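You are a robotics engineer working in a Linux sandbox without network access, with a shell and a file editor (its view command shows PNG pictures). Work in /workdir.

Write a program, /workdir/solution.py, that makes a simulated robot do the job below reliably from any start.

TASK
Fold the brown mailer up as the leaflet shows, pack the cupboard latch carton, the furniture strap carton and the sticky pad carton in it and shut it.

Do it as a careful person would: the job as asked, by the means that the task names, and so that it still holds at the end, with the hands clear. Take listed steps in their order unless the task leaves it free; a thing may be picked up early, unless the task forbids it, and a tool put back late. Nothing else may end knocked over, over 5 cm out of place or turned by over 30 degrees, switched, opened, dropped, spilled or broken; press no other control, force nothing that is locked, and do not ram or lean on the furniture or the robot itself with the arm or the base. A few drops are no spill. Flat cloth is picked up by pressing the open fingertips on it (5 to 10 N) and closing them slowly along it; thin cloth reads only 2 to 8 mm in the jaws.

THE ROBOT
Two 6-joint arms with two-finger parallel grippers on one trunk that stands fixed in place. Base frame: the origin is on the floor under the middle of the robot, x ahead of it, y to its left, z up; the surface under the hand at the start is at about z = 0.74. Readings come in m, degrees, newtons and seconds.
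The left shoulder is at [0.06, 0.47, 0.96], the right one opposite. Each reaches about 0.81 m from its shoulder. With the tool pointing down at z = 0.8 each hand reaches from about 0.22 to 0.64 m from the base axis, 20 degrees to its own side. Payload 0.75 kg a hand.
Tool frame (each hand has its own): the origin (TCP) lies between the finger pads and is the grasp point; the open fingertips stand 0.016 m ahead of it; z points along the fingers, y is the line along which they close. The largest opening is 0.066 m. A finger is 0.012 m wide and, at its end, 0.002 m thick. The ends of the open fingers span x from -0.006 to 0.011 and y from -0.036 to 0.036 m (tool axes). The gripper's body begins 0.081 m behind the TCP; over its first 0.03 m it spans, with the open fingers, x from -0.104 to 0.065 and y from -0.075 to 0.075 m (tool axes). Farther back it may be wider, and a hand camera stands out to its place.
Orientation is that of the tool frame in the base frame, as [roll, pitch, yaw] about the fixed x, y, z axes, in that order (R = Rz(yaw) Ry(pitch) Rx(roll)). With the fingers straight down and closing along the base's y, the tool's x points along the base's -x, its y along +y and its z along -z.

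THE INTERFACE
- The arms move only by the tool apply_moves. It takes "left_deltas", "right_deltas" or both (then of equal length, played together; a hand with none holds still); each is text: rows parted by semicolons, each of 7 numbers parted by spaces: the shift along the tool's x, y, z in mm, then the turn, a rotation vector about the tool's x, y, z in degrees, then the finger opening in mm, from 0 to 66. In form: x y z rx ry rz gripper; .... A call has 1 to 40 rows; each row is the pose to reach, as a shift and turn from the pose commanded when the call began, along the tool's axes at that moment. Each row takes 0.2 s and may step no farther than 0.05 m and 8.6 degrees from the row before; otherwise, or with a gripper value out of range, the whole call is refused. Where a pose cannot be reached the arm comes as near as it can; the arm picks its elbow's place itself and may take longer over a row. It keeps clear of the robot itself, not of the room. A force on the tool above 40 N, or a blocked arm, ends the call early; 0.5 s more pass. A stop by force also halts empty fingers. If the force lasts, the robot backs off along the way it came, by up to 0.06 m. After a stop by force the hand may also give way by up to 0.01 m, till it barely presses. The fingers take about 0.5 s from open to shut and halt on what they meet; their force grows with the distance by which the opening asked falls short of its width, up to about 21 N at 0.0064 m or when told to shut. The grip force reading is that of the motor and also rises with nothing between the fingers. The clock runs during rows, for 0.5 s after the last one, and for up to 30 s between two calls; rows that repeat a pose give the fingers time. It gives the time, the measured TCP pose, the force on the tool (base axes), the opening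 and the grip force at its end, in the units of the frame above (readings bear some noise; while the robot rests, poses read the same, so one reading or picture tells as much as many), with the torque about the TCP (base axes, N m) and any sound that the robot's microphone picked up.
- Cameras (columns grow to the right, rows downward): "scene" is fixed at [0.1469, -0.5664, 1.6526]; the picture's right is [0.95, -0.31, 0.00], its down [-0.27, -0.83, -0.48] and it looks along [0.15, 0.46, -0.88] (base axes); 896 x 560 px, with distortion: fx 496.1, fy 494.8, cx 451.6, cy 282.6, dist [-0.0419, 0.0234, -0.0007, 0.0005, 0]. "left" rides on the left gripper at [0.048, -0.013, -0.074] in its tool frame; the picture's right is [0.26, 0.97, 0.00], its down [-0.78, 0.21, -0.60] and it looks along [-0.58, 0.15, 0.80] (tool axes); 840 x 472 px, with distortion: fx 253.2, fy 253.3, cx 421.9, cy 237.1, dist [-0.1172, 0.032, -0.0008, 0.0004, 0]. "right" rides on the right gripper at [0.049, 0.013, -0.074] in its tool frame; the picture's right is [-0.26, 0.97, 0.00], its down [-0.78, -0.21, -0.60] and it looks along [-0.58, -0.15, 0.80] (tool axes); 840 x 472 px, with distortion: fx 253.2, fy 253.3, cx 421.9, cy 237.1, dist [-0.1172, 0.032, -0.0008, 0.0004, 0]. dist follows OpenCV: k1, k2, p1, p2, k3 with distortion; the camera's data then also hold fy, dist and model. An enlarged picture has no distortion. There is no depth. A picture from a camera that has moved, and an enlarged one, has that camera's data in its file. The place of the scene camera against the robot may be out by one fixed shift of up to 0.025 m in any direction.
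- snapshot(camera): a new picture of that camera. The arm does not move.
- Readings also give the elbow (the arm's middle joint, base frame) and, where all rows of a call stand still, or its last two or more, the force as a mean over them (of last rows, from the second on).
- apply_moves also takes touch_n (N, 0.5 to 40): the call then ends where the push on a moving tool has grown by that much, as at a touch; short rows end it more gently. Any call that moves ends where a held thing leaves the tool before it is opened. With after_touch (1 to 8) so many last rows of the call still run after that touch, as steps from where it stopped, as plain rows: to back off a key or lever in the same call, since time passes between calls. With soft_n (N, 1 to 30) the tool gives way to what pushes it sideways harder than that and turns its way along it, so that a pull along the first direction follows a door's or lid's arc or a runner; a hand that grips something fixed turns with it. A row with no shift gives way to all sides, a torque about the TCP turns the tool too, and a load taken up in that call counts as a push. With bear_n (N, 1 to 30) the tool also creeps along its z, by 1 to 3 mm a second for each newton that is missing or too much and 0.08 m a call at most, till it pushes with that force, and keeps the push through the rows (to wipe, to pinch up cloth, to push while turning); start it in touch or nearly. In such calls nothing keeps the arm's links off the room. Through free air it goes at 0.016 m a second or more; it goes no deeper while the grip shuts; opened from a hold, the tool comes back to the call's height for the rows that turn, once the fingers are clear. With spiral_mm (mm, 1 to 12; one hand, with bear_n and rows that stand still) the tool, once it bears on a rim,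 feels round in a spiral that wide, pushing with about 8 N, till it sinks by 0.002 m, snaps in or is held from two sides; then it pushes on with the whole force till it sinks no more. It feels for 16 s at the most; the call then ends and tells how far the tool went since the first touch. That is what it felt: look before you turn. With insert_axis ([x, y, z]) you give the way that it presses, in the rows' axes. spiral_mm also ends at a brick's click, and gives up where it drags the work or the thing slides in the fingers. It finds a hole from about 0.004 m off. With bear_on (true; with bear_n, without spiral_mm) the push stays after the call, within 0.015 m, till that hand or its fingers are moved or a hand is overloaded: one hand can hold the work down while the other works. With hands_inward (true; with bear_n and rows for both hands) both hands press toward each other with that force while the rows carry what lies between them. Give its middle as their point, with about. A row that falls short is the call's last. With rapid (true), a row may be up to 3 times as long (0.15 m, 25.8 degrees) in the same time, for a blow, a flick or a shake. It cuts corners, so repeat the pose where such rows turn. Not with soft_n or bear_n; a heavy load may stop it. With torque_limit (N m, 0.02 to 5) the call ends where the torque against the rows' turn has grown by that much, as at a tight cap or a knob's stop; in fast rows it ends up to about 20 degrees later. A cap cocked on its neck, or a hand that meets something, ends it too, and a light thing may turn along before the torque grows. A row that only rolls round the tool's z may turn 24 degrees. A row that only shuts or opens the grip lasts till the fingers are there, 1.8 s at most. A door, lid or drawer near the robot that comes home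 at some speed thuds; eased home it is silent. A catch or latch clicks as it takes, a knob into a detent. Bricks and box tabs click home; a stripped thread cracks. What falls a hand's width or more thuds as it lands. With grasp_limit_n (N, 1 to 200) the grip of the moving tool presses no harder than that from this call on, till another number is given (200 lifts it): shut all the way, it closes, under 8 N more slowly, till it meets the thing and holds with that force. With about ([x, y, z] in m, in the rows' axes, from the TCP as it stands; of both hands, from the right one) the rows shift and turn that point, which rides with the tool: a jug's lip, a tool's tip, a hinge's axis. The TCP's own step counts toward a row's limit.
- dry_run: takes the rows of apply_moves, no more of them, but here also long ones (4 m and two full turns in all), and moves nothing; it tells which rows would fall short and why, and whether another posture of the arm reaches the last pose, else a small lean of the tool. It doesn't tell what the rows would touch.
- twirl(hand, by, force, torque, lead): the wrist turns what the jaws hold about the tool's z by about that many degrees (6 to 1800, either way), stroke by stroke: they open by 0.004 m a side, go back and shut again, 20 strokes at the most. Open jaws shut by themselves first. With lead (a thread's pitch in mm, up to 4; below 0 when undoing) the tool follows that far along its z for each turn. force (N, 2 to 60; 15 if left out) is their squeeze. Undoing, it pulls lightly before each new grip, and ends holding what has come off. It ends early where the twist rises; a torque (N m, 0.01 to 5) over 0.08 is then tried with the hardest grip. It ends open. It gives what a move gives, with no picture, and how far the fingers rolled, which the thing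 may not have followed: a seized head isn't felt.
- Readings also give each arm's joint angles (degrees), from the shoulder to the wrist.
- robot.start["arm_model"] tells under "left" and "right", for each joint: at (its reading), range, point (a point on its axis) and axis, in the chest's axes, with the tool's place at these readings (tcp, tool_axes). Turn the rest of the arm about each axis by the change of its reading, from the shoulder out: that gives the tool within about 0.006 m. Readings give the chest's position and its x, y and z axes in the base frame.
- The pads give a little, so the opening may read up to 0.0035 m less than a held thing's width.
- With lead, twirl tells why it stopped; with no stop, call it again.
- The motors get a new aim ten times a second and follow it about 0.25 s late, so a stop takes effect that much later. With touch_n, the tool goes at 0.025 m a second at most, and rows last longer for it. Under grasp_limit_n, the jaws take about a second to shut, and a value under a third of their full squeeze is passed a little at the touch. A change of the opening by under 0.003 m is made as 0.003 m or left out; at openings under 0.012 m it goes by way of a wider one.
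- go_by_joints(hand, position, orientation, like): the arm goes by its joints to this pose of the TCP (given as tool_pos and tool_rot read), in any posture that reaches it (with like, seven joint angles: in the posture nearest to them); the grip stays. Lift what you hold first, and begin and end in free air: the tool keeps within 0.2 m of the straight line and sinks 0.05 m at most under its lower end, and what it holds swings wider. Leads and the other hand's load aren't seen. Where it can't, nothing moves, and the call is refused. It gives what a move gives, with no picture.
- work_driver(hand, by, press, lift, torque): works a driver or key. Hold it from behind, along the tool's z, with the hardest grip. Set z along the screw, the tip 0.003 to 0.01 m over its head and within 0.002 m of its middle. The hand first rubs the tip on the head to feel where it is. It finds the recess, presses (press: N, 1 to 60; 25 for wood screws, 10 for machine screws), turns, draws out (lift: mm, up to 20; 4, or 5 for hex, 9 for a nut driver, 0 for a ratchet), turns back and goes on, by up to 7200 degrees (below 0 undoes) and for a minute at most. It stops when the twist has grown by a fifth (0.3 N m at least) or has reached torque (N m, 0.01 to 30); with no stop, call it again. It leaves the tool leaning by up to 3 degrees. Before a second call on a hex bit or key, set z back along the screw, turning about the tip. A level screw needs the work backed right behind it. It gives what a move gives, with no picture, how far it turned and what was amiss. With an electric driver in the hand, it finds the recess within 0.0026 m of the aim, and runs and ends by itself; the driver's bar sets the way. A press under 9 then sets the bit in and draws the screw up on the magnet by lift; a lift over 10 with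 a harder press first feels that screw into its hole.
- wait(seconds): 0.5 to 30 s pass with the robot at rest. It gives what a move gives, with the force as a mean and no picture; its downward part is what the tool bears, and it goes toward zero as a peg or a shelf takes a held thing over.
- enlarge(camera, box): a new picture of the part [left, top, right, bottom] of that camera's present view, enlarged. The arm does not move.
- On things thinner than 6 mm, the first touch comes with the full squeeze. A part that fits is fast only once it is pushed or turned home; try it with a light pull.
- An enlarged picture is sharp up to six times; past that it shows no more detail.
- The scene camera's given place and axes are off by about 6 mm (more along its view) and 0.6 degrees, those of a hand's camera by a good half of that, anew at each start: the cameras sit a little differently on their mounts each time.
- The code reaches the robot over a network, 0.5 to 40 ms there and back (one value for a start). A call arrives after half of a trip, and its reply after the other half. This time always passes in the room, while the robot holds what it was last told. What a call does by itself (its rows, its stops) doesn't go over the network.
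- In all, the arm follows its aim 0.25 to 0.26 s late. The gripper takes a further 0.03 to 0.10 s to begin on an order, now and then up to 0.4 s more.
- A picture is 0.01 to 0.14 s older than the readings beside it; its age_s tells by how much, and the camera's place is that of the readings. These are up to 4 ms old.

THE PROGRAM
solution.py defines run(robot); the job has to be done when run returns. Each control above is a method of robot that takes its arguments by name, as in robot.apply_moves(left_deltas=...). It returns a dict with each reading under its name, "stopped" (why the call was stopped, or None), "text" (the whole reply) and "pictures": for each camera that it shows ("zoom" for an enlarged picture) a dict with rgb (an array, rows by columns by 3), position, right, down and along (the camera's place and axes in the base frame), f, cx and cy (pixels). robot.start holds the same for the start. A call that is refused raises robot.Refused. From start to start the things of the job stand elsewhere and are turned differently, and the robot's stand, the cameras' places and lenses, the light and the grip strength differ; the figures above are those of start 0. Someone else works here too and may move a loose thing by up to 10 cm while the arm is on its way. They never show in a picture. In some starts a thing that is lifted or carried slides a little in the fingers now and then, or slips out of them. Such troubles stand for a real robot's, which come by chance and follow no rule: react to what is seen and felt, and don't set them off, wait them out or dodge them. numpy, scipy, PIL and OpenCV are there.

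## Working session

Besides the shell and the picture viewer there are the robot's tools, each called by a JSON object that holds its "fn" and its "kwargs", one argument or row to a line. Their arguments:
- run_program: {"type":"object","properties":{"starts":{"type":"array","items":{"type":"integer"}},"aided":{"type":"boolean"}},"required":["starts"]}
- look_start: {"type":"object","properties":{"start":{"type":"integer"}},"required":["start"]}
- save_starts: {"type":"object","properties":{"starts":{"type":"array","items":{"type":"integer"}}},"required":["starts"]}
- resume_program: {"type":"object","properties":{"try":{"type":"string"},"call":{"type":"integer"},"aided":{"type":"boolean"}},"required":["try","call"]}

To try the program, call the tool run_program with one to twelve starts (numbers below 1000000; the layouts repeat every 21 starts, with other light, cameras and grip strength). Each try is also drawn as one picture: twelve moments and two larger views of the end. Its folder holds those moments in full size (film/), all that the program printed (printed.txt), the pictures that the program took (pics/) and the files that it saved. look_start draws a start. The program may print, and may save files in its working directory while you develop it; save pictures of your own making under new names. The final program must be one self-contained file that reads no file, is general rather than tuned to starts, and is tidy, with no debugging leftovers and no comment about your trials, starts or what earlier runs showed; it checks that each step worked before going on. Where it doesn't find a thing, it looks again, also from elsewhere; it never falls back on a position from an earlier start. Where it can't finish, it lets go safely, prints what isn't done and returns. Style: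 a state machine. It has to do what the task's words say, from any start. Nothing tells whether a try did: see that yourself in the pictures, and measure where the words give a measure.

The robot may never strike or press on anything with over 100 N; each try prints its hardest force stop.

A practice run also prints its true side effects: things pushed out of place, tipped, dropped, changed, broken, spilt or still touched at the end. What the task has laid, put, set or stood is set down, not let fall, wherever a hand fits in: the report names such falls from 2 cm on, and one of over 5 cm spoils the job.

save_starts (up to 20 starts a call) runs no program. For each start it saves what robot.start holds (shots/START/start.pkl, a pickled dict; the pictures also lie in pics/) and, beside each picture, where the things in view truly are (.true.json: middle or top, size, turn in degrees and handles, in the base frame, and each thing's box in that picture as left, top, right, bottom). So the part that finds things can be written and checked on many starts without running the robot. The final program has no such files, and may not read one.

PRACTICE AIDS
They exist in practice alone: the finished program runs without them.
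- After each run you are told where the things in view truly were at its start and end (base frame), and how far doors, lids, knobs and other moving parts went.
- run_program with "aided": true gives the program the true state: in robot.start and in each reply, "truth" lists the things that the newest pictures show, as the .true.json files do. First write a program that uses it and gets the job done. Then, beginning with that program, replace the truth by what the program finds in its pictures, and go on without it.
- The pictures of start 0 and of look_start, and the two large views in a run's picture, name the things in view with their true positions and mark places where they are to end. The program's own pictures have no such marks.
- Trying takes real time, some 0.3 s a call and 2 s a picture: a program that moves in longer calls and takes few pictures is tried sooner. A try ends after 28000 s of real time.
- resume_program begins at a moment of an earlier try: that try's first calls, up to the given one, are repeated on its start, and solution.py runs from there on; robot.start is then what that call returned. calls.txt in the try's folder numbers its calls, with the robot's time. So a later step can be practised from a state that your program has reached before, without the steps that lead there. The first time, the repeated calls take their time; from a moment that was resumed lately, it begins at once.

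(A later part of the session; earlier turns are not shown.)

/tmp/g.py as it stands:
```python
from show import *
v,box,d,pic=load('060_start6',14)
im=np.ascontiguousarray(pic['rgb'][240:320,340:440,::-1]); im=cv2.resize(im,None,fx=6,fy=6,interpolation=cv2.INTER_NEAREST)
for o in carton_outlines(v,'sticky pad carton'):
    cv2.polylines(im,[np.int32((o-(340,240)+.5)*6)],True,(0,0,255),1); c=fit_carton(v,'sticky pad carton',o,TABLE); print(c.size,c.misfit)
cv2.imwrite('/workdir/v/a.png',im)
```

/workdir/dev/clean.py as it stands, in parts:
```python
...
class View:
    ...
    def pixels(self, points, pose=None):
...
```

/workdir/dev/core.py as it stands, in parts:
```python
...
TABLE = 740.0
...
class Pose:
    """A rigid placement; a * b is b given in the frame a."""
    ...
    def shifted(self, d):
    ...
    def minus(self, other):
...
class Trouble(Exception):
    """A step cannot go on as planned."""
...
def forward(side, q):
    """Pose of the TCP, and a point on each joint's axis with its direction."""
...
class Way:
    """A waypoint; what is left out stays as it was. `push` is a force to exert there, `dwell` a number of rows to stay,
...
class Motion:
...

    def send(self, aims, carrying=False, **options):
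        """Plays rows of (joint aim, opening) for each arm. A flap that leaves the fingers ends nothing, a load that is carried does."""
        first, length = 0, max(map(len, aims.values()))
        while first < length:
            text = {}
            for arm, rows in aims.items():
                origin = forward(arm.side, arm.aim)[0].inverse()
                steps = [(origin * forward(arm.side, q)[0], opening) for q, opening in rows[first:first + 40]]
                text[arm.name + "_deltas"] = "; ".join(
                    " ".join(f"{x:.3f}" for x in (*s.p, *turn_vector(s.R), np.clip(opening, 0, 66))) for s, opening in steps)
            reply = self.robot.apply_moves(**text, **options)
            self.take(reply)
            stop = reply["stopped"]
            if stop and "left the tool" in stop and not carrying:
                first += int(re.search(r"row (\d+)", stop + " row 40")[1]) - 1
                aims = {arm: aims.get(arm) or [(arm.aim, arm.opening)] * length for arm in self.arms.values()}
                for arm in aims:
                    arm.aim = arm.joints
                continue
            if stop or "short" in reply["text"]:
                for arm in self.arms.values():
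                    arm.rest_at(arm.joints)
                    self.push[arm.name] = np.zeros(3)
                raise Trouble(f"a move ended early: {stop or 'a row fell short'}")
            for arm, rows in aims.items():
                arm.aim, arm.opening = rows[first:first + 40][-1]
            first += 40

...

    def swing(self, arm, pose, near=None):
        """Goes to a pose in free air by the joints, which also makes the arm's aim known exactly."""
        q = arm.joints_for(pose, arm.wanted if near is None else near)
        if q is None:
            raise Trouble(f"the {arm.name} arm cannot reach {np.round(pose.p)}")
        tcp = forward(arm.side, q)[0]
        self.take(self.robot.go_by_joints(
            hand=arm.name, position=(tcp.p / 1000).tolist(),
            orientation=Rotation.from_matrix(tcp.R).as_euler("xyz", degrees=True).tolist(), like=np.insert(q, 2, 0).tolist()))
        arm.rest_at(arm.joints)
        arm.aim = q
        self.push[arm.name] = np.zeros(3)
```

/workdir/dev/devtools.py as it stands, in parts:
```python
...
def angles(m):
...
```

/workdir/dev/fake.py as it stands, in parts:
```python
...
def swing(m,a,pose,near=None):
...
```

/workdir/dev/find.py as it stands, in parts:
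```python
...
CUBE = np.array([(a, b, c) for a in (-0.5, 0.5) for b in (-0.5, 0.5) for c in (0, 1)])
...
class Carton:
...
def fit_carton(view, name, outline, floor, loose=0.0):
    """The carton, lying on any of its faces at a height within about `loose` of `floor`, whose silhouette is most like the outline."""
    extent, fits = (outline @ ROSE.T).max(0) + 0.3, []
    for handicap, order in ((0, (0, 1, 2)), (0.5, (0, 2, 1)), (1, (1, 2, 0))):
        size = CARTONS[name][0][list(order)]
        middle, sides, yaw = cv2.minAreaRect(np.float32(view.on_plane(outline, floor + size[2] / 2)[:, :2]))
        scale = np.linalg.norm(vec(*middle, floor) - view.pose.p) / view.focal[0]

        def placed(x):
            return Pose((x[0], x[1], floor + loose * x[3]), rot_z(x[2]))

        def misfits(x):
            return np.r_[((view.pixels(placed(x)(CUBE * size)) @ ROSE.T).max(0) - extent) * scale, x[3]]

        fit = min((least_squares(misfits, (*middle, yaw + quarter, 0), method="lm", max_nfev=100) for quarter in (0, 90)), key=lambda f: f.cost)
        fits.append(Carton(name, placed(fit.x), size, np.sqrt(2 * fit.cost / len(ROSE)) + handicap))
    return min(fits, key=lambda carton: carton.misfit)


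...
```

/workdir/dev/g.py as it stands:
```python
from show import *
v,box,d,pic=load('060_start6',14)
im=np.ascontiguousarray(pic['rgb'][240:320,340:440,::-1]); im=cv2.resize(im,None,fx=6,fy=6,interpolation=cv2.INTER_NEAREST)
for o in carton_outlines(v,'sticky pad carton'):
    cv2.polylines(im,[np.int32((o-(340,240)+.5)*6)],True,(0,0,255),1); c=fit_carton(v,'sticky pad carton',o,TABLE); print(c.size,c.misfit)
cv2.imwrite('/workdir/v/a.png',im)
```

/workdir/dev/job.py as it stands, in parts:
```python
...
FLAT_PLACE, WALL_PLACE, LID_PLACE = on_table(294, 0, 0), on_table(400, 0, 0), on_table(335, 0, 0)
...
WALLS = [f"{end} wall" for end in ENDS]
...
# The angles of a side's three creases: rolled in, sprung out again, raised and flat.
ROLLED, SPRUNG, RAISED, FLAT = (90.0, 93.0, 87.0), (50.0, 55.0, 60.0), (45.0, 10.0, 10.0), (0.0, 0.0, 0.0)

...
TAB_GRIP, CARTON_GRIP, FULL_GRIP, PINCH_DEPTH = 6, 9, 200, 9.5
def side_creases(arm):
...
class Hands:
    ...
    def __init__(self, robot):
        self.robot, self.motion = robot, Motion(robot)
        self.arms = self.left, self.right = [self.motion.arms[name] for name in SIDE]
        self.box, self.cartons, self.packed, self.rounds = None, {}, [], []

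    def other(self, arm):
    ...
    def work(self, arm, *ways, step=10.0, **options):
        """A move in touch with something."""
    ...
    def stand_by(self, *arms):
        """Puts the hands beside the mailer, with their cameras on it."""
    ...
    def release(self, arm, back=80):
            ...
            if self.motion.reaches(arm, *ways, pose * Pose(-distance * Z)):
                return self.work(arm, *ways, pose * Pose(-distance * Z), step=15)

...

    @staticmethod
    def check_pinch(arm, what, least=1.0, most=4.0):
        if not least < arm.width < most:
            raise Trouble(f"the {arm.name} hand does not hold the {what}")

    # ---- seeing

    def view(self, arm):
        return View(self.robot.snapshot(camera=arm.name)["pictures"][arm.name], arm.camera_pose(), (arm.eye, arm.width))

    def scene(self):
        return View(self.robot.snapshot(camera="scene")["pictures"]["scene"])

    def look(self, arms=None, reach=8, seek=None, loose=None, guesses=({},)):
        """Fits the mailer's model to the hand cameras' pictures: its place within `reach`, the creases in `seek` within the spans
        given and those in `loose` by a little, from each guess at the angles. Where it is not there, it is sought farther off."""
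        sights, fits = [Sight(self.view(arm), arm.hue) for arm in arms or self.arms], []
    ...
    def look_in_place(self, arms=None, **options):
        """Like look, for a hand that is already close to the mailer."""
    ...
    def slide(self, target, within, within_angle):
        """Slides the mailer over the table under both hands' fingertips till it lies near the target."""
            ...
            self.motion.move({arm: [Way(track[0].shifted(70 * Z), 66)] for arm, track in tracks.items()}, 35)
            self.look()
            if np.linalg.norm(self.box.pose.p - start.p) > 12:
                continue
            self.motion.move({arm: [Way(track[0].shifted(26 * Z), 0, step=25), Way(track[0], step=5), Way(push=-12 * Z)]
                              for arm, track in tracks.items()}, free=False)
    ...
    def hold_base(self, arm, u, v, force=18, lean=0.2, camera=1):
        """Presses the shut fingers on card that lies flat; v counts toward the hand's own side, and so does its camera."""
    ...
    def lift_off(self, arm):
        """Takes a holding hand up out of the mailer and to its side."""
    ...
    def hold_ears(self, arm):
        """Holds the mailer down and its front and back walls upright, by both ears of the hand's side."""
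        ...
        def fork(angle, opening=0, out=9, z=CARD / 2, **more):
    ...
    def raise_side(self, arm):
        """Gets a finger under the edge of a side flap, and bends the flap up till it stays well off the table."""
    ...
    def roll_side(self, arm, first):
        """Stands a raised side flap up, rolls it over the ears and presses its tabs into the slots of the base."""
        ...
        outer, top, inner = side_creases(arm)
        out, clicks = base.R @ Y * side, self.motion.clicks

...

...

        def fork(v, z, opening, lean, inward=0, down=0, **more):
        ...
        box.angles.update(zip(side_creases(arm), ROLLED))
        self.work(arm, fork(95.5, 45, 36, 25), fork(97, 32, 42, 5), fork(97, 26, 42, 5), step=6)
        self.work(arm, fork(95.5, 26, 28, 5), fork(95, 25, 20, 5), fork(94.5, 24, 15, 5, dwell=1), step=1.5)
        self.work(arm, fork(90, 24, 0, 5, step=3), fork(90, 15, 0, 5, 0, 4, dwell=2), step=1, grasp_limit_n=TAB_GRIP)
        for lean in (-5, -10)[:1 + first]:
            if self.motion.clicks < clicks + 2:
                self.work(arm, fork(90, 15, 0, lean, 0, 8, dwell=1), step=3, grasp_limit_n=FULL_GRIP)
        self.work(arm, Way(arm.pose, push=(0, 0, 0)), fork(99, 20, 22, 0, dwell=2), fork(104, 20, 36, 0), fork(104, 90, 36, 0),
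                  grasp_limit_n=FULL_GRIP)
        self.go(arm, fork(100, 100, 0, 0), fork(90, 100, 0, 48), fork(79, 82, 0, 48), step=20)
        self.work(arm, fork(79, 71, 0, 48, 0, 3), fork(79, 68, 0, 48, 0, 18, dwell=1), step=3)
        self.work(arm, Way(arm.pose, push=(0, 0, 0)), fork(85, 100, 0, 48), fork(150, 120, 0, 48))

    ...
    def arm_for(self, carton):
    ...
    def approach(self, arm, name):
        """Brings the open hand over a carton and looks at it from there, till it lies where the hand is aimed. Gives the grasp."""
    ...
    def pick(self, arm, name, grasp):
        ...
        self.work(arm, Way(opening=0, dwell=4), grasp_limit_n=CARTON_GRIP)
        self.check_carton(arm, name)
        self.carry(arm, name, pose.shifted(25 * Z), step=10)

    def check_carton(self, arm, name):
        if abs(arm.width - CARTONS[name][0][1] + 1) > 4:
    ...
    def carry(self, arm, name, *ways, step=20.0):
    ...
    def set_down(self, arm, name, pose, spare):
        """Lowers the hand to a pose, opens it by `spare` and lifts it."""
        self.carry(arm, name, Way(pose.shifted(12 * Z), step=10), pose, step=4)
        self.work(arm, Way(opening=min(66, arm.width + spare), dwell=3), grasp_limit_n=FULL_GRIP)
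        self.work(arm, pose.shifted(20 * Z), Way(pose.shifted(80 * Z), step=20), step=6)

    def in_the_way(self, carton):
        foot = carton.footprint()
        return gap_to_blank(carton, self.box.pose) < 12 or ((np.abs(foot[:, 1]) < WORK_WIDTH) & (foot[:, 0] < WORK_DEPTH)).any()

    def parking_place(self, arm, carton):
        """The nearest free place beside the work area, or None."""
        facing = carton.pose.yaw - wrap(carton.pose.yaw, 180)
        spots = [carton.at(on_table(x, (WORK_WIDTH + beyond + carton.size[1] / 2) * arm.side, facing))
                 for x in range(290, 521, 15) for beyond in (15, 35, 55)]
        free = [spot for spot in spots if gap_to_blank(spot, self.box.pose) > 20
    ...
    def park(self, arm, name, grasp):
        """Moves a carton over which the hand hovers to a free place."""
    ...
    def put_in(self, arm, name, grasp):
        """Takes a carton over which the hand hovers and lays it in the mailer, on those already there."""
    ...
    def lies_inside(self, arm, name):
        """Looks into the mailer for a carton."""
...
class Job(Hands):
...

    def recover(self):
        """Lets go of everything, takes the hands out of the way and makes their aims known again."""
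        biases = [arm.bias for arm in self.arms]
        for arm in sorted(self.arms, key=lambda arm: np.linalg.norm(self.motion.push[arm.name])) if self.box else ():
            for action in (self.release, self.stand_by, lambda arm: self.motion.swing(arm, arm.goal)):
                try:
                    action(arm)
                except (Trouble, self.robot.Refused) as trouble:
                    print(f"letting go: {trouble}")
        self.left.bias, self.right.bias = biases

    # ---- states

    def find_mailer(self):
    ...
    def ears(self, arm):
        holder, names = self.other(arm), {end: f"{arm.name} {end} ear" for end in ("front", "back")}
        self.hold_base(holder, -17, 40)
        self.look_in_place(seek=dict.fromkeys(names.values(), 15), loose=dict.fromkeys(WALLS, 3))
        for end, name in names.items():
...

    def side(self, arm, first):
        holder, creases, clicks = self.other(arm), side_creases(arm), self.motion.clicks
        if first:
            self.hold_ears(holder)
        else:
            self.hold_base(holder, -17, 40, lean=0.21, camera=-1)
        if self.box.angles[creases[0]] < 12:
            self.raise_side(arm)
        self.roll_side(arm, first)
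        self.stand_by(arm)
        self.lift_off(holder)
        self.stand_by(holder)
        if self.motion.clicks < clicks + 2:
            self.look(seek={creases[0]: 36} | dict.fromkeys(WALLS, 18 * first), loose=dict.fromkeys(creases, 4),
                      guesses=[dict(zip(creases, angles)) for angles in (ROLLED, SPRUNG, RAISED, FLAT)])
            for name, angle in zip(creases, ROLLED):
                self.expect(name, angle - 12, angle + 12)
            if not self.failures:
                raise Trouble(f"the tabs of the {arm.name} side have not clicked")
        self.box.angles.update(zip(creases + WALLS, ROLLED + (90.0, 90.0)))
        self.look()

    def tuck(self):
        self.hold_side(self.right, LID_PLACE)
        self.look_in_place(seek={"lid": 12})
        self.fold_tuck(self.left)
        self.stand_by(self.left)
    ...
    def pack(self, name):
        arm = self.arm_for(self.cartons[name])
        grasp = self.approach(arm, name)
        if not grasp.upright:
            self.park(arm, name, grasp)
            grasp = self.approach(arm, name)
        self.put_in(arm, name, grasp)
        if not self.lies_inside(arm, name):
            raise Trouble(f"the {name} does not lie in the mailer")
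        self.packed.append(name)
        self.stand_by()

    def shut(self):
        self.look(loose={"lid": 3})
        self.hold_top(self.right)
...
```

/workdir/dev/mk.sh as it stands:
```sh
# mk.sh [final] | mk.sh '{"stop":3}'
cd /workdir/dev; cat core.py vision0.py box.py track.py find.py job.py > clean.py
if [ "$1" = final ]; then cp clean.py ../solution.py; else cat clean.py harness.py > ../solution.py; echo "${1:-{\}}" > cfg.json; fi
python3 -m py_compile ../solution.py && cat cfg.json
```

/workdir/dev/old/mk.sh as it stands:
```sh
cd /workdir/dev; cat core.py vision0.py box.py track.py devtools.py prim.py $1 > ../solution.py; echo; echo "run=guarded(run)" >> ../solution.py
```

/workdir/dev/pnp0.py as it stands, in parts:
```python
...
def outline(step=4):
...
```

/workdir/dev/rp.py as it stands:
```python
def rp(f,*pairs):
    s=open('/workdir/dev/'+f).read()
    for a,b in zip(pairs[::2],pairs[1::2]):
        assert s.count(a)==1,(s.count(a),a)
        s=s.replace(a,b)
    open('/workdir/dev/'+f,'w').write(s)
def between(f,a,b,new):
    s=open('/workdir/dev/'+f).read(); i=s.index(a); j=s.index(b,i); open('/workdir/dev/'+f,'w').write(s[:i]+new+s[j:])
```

```bash
cd /workdir/dev; cat > e.py <<'EOF'
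from rp import *
between('job.py',"        self.work(arm, fork(95.5, 45, 36, 25)","        self.work(arm, Way(arm.pose, push=(0, 0, 0)), fork(99, 20","""        self.work(arm, fork(95.5, 45, 36, 25), fork(97, 32, 42, 5), fork(97, 26, 42, 5), step=6)
        drag = 8
        for lean in (-5, -10, -10) if first else (-5, -5, -5):
            self.work(arm, fork(95.5, 26, 28, 5), fork(95, 25, 20, 5), fork(94.5, 24, 15, 5, dwell=1), step=1.5)
            self.work(arm, fork(90, 24, 0, 5, step=3), fork(90, 24 - drag, 0, 5, 0, drag / 2, dwell=4), step=1, grasp_limit_n=TAB_GRIP)
            self.work(arm, fork(90, 24 - drag, 0, lean, 0, drag, dwell=1), step=3, grasp_limit_n=FULL_GRIP)
            if self.tabs_home(arm, clicks):
                break
            drag = 2 if arm.width > 10.5 else 10
            self.work(arm, Way(arm.pose, push=(0, 0, 0)), fork(95.5, 22, 28, 5, dwell=1), step=4)
""")
rp('job.py',"""            if self.tabs_home(arm, clicks):
""","""            if self.motion.clicks >= 2:
""","out, clicks = base.R @ Y * side, self.motion.clicks","out = base.R @ Y * side",
"""fork(99, 20, 22, 0, dwell=2), fork(104, 20, 36, 0), fork(104, 90, 36, 0),
                  grasp_limit_n=FULL_GRIP)""","""fork(99, 20, 24, 0, dwell=2), fork(104, 20, 36, 0), fork(104, 90, 36, 0))""")
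between('job.py','    def side(self, arm, first):','    def tuck(self):','''    def side(self, arm, first):
        holder, creases = self.other(arm), side_creases(arm)
        if not self.failures:
            self.motion.clicks = 0
        elif not self.motion.clicks:
            self.look(seek={creases[0]: 18} | dict.fromkeys(WALLS, 24 * first), loose=dict.fromkeys(creases, 4),
                      guesses=[dict(zip(creases, angles)) for angles in (SPRUNG, RAISED, FLAT)])
        flat = self.box.angles[creases[0]] < 12
        if first:
            if flat:
                self.slide(WALL_PLACE, 35, 10)
            self.hold_ears(holder)
        else:
            self.hold_base(holder, -17, 40, lean=0.21, camera=-1)
        if flat:
            self.raise_side(arm)
        self.roll_side(arm, first)
        self.stand_by(arm)
        self.lift_off(holder)
        self.stand_by(holder)
        if self.motion.clicks < 2:
            raise Trouble(f"the tabs of the {arm.name} side have not clicked")
        self.box.angles.update(dict.fromkeys(WALLS, 90.0))
        self.look()

''')
rp('job.py',"(50.0, 55.0, 60.0)","(50.0, 38.0, 68.0)",
"""        self.hold_base(holder, -17, 40)
        self.look_in_place(seek=dict.fromkeys(names""","""        self.look()
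        self.slide(WALL_PLACE, 35, 10)
        self.hold_base(holder, -17, 40)
        self.look_in_place(seek=dict.fromkeys(names""",
"self.box, self.cartons, self.packed, self.rounds = None, {}, [], []","self.box, self.cartons, self.packed, self.rounds, self.held = None, {}, [], [], None",
"pose * Pose(-distance * Z), step=15)","pose * Pose(-distance * Z), step=15, grasp_limit_n=FULL_GRIP)",
"""        self.check_carton(arm, name)
        self.carry(arm, name, pose.shifted(25 * Z), step=10)
""","""        self.check_carton(arm, name)
        self.held = arm, name, pose
        self.carry(arm, name, pose.shifted(25 * Z), step=10)
""",
"""dwell=3), grasp_limit_n=FULL_GRIP)
        self.work(arm, pose.shifted(20 * Z), Way(pose.shifted(80 * Z), step=20), step=6)
""","""dwell=3), grasp_limit_n=FULL_GRIP)
        self.held = None
        self.work(arm, pose.shifted(20 * Z), Way(pose.shifted(80 * Z), step=20), step=6)

    def put_back(self):
        \"\"\"Sets a carton that is still in the hand down where it was taken.\"\"\"
        (arm, name, pose), self.held = self.held, None
        self.check_carton(arm, name)
        up = arm.pose.shifted(max(0, TABLE + 110 - arm.pose.p[2]) * Z)
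        self.carry(arm, name, Way(up, 0), Way(pose.shifted((up.p[2] - pose.p[2]) * Z), roomy=True))
        self.set_down(arm, name, pose, 14)
""",
"""        arm = self.arm_for(self.cartons[name])
        grasp = self.approach(arm, name)
        if not grasp.upright:
            self.park(arm, name, grasp)
            grasp = self.approach(arm, name)
        self.put_in(arm, name, grasp)
        if not self.lies_inside(arm, name):
            raise Trouble(f"the {name} does not lie in the mailer")
""","""        arm = self.arm_for(self.cartons[name])
        if self.failures:
            self.look()
        if not (self.failures and self.lies_inside(arm, name)):
            self.hold_side_free = None
            grasp = self.approach(arm, name)
            if not grasp.upright:
                self.park(arm, name, grasp)
                grasp = self.approach(arm, name)
            self.put_in(arm, name, grasp)
            if not self.lies_inside(arm, name):
                raise Trouble(f"the {name} does not lie in the mailer")
""".replace("            self.hold_side_free = None\n",""))
between('job.py','    def recover(self):','    # ---- states','''    def recover(self):
        """Lets go of everything, takes the hands out of the way and makes their aims known again."""
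        biases, actions = [arm.bias for arm in self.arms], [(self.put_back,)] if self.held else []
        for arm in sorted(self.arms, key=lambda arm: np.linalg.norm(self.motion.push[arm.name])) if self.box else ():
            actions += [(self.release, arm), (self.stand_by, arm), (self.motion.swing, arm)]
        for action, *arguments in actions:
            try:
                action(*arguments)
            except (Trouble, self.robot.Refused) as trouble:
                print(f"letting go: {trouble}")
        self.left.bias, self.right.bias = biases

''')
rp('core.py','''    def swing(self, arm, pose, near=None):
        """Goes to a pose in free air by the joints, which also makes the arm's aim known exactly."""
''','''    def swing(self, arm, pose=None, near=None):
        """Goes to a pose in free air by the joints, which also makes the arm's aim known exactly."""
        pose = pose or arm.goal
''','''    def send(self, aims, carrying=False, **options):
        """Plays rows of (joint aim, opening) for each arm. A flap that leaves the fingers ends nothing, a load that is carried does."""
        first, length = 0, max(map(len, aims.values()))
''','''    @staticmethod
    def evened(aims):
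        """The rows, with more put in where one would step too far."""
        counts = []
        for arm, rows in aims.items():
            poses = [forward(arm.side, q)[0] for q in [arm.aim] + [q for q, _ in rows]]
            counts.append([int((np.linalg.norm(b.minus(a).reshape(2, 3), axis=1) / (48, 8.3)).max()) + 1 for a, b in zip(poses, poses[1:])])
        return {arm: [(a + (b - a) * (i + 1) / count, opening)
                      for (a, _), (b, opening), count in zip([(arm.aim, 0)] + rows, rows, np.max(counts, 0)) for i in range(count)]
                for arm, rows in aims.items()}

    def send(self, aims, carrying=False, **options):
        """Plays rows of (joint aim, opening) for each arm. A flap that leaves the fingers ends nothing, a load that is carried does."""
        aims = self.evened(aims)
        first, length = 0, max(map(len, aims.values()))
''')
rp('find.py','''    for handicap, order in ((0, (0, 1, 2)), (0.5, (0, 2, 1)), (1, (1, 2, 0))):
''','''    for handicap, order, corners in ((0, (0, 1, 2), CUBE), (0.3, (0, 1, 2), CUBE[1::2]), (1, (0, 2, 1), CUBE), (1.5, (1, 2, 0), CUBE)):
''','view.pixels(placed(x)(CUBE * size))','view.pixels(placed(x)(corners * size))',
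'''whose silhouette is most like the outline."""''','''whose silhouette is most like the outline;
    its sides may be lost in the shade."""''')
EOF
python3 e.py; python3 g.py; sed -n '/def send/,/def move/p' core.py | sed -n 14,24p; for n in 5 6 13; do python3 fake.py $n 2>&1 | grep -v "^==" | cut -c1-150; done
```

```text
[70. 42. 16.] 1.0232876073020059
            stop = reply["stopped"]
            if stop and "left the tool" in stop and not carrying:
                first += int(re.search(r"row (\d+)", stop + " row 40")[1]) - 1
                aims = {arm: aims.get(arm) or [(arm.aim, arm.opening)] * length for arm in self.arms.values()}
                for arm in aims:
                    arm.aim = arm.joints
                continue
            if stop or "short" in reply["text"]:
                for arm in self.arms.values():
                    arm.rest_at(arm.joints)
                    self.push[arm.name] = np.zeros(3)
  sights 10
  parked clc [341. 345.] -> [335. 345.] True
  parked fsc [ 295. -305.] -> [ 290. -343.] True
  parked spc [ 515. -247.] -> [ 515. -341.] True
  sights 12
  sights 10
  parked clc [428. 332.] -> [425. 345.] True
  sights 12
  sights 10
  parked fsc [ 257. -316.] -> [ 290. -343.] True
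  parked spc [ 520. -302.] -> [ 515. -341.] True
  sights 12
```

```bash
cd /workdir/dev; sed -i 's/dict.fromkeys(WALLS, 24 \* first)/dict.fromkeys(WALLS * first, 24)/' job.py; sh mk.sh '{"tries":3}'; cat > tv.sh <<'EOF'
# tv.sh RUN: states and troubles;  tv.sh RUN from to: detail
if [ -z "$2" ]; then for d in /workdir/runs/$1*; do echo "## $d: $(tail -1 $d/trace.txt | cut -c1-60)"; awk '/^==/{s=$0} /^!!|Traceback/{print substr(s,4,50) " -> " substr($0,4,120)} /TEXT/&&!/click, click/{print "   " substr(s,4,22) substr($0,9,130)}' $d/trace.txt; done
else grep -v "measure_arms\|travel\|recover" /workdir/runs/$1*/trace.txt | cut -c1-175 | awk "/$2/,/$3/" | sed 's/<[a-z_]*:[0-9]* *#/ #/; s/  */ /g'; fi
EOF
```

```text
{"tries":3}
```

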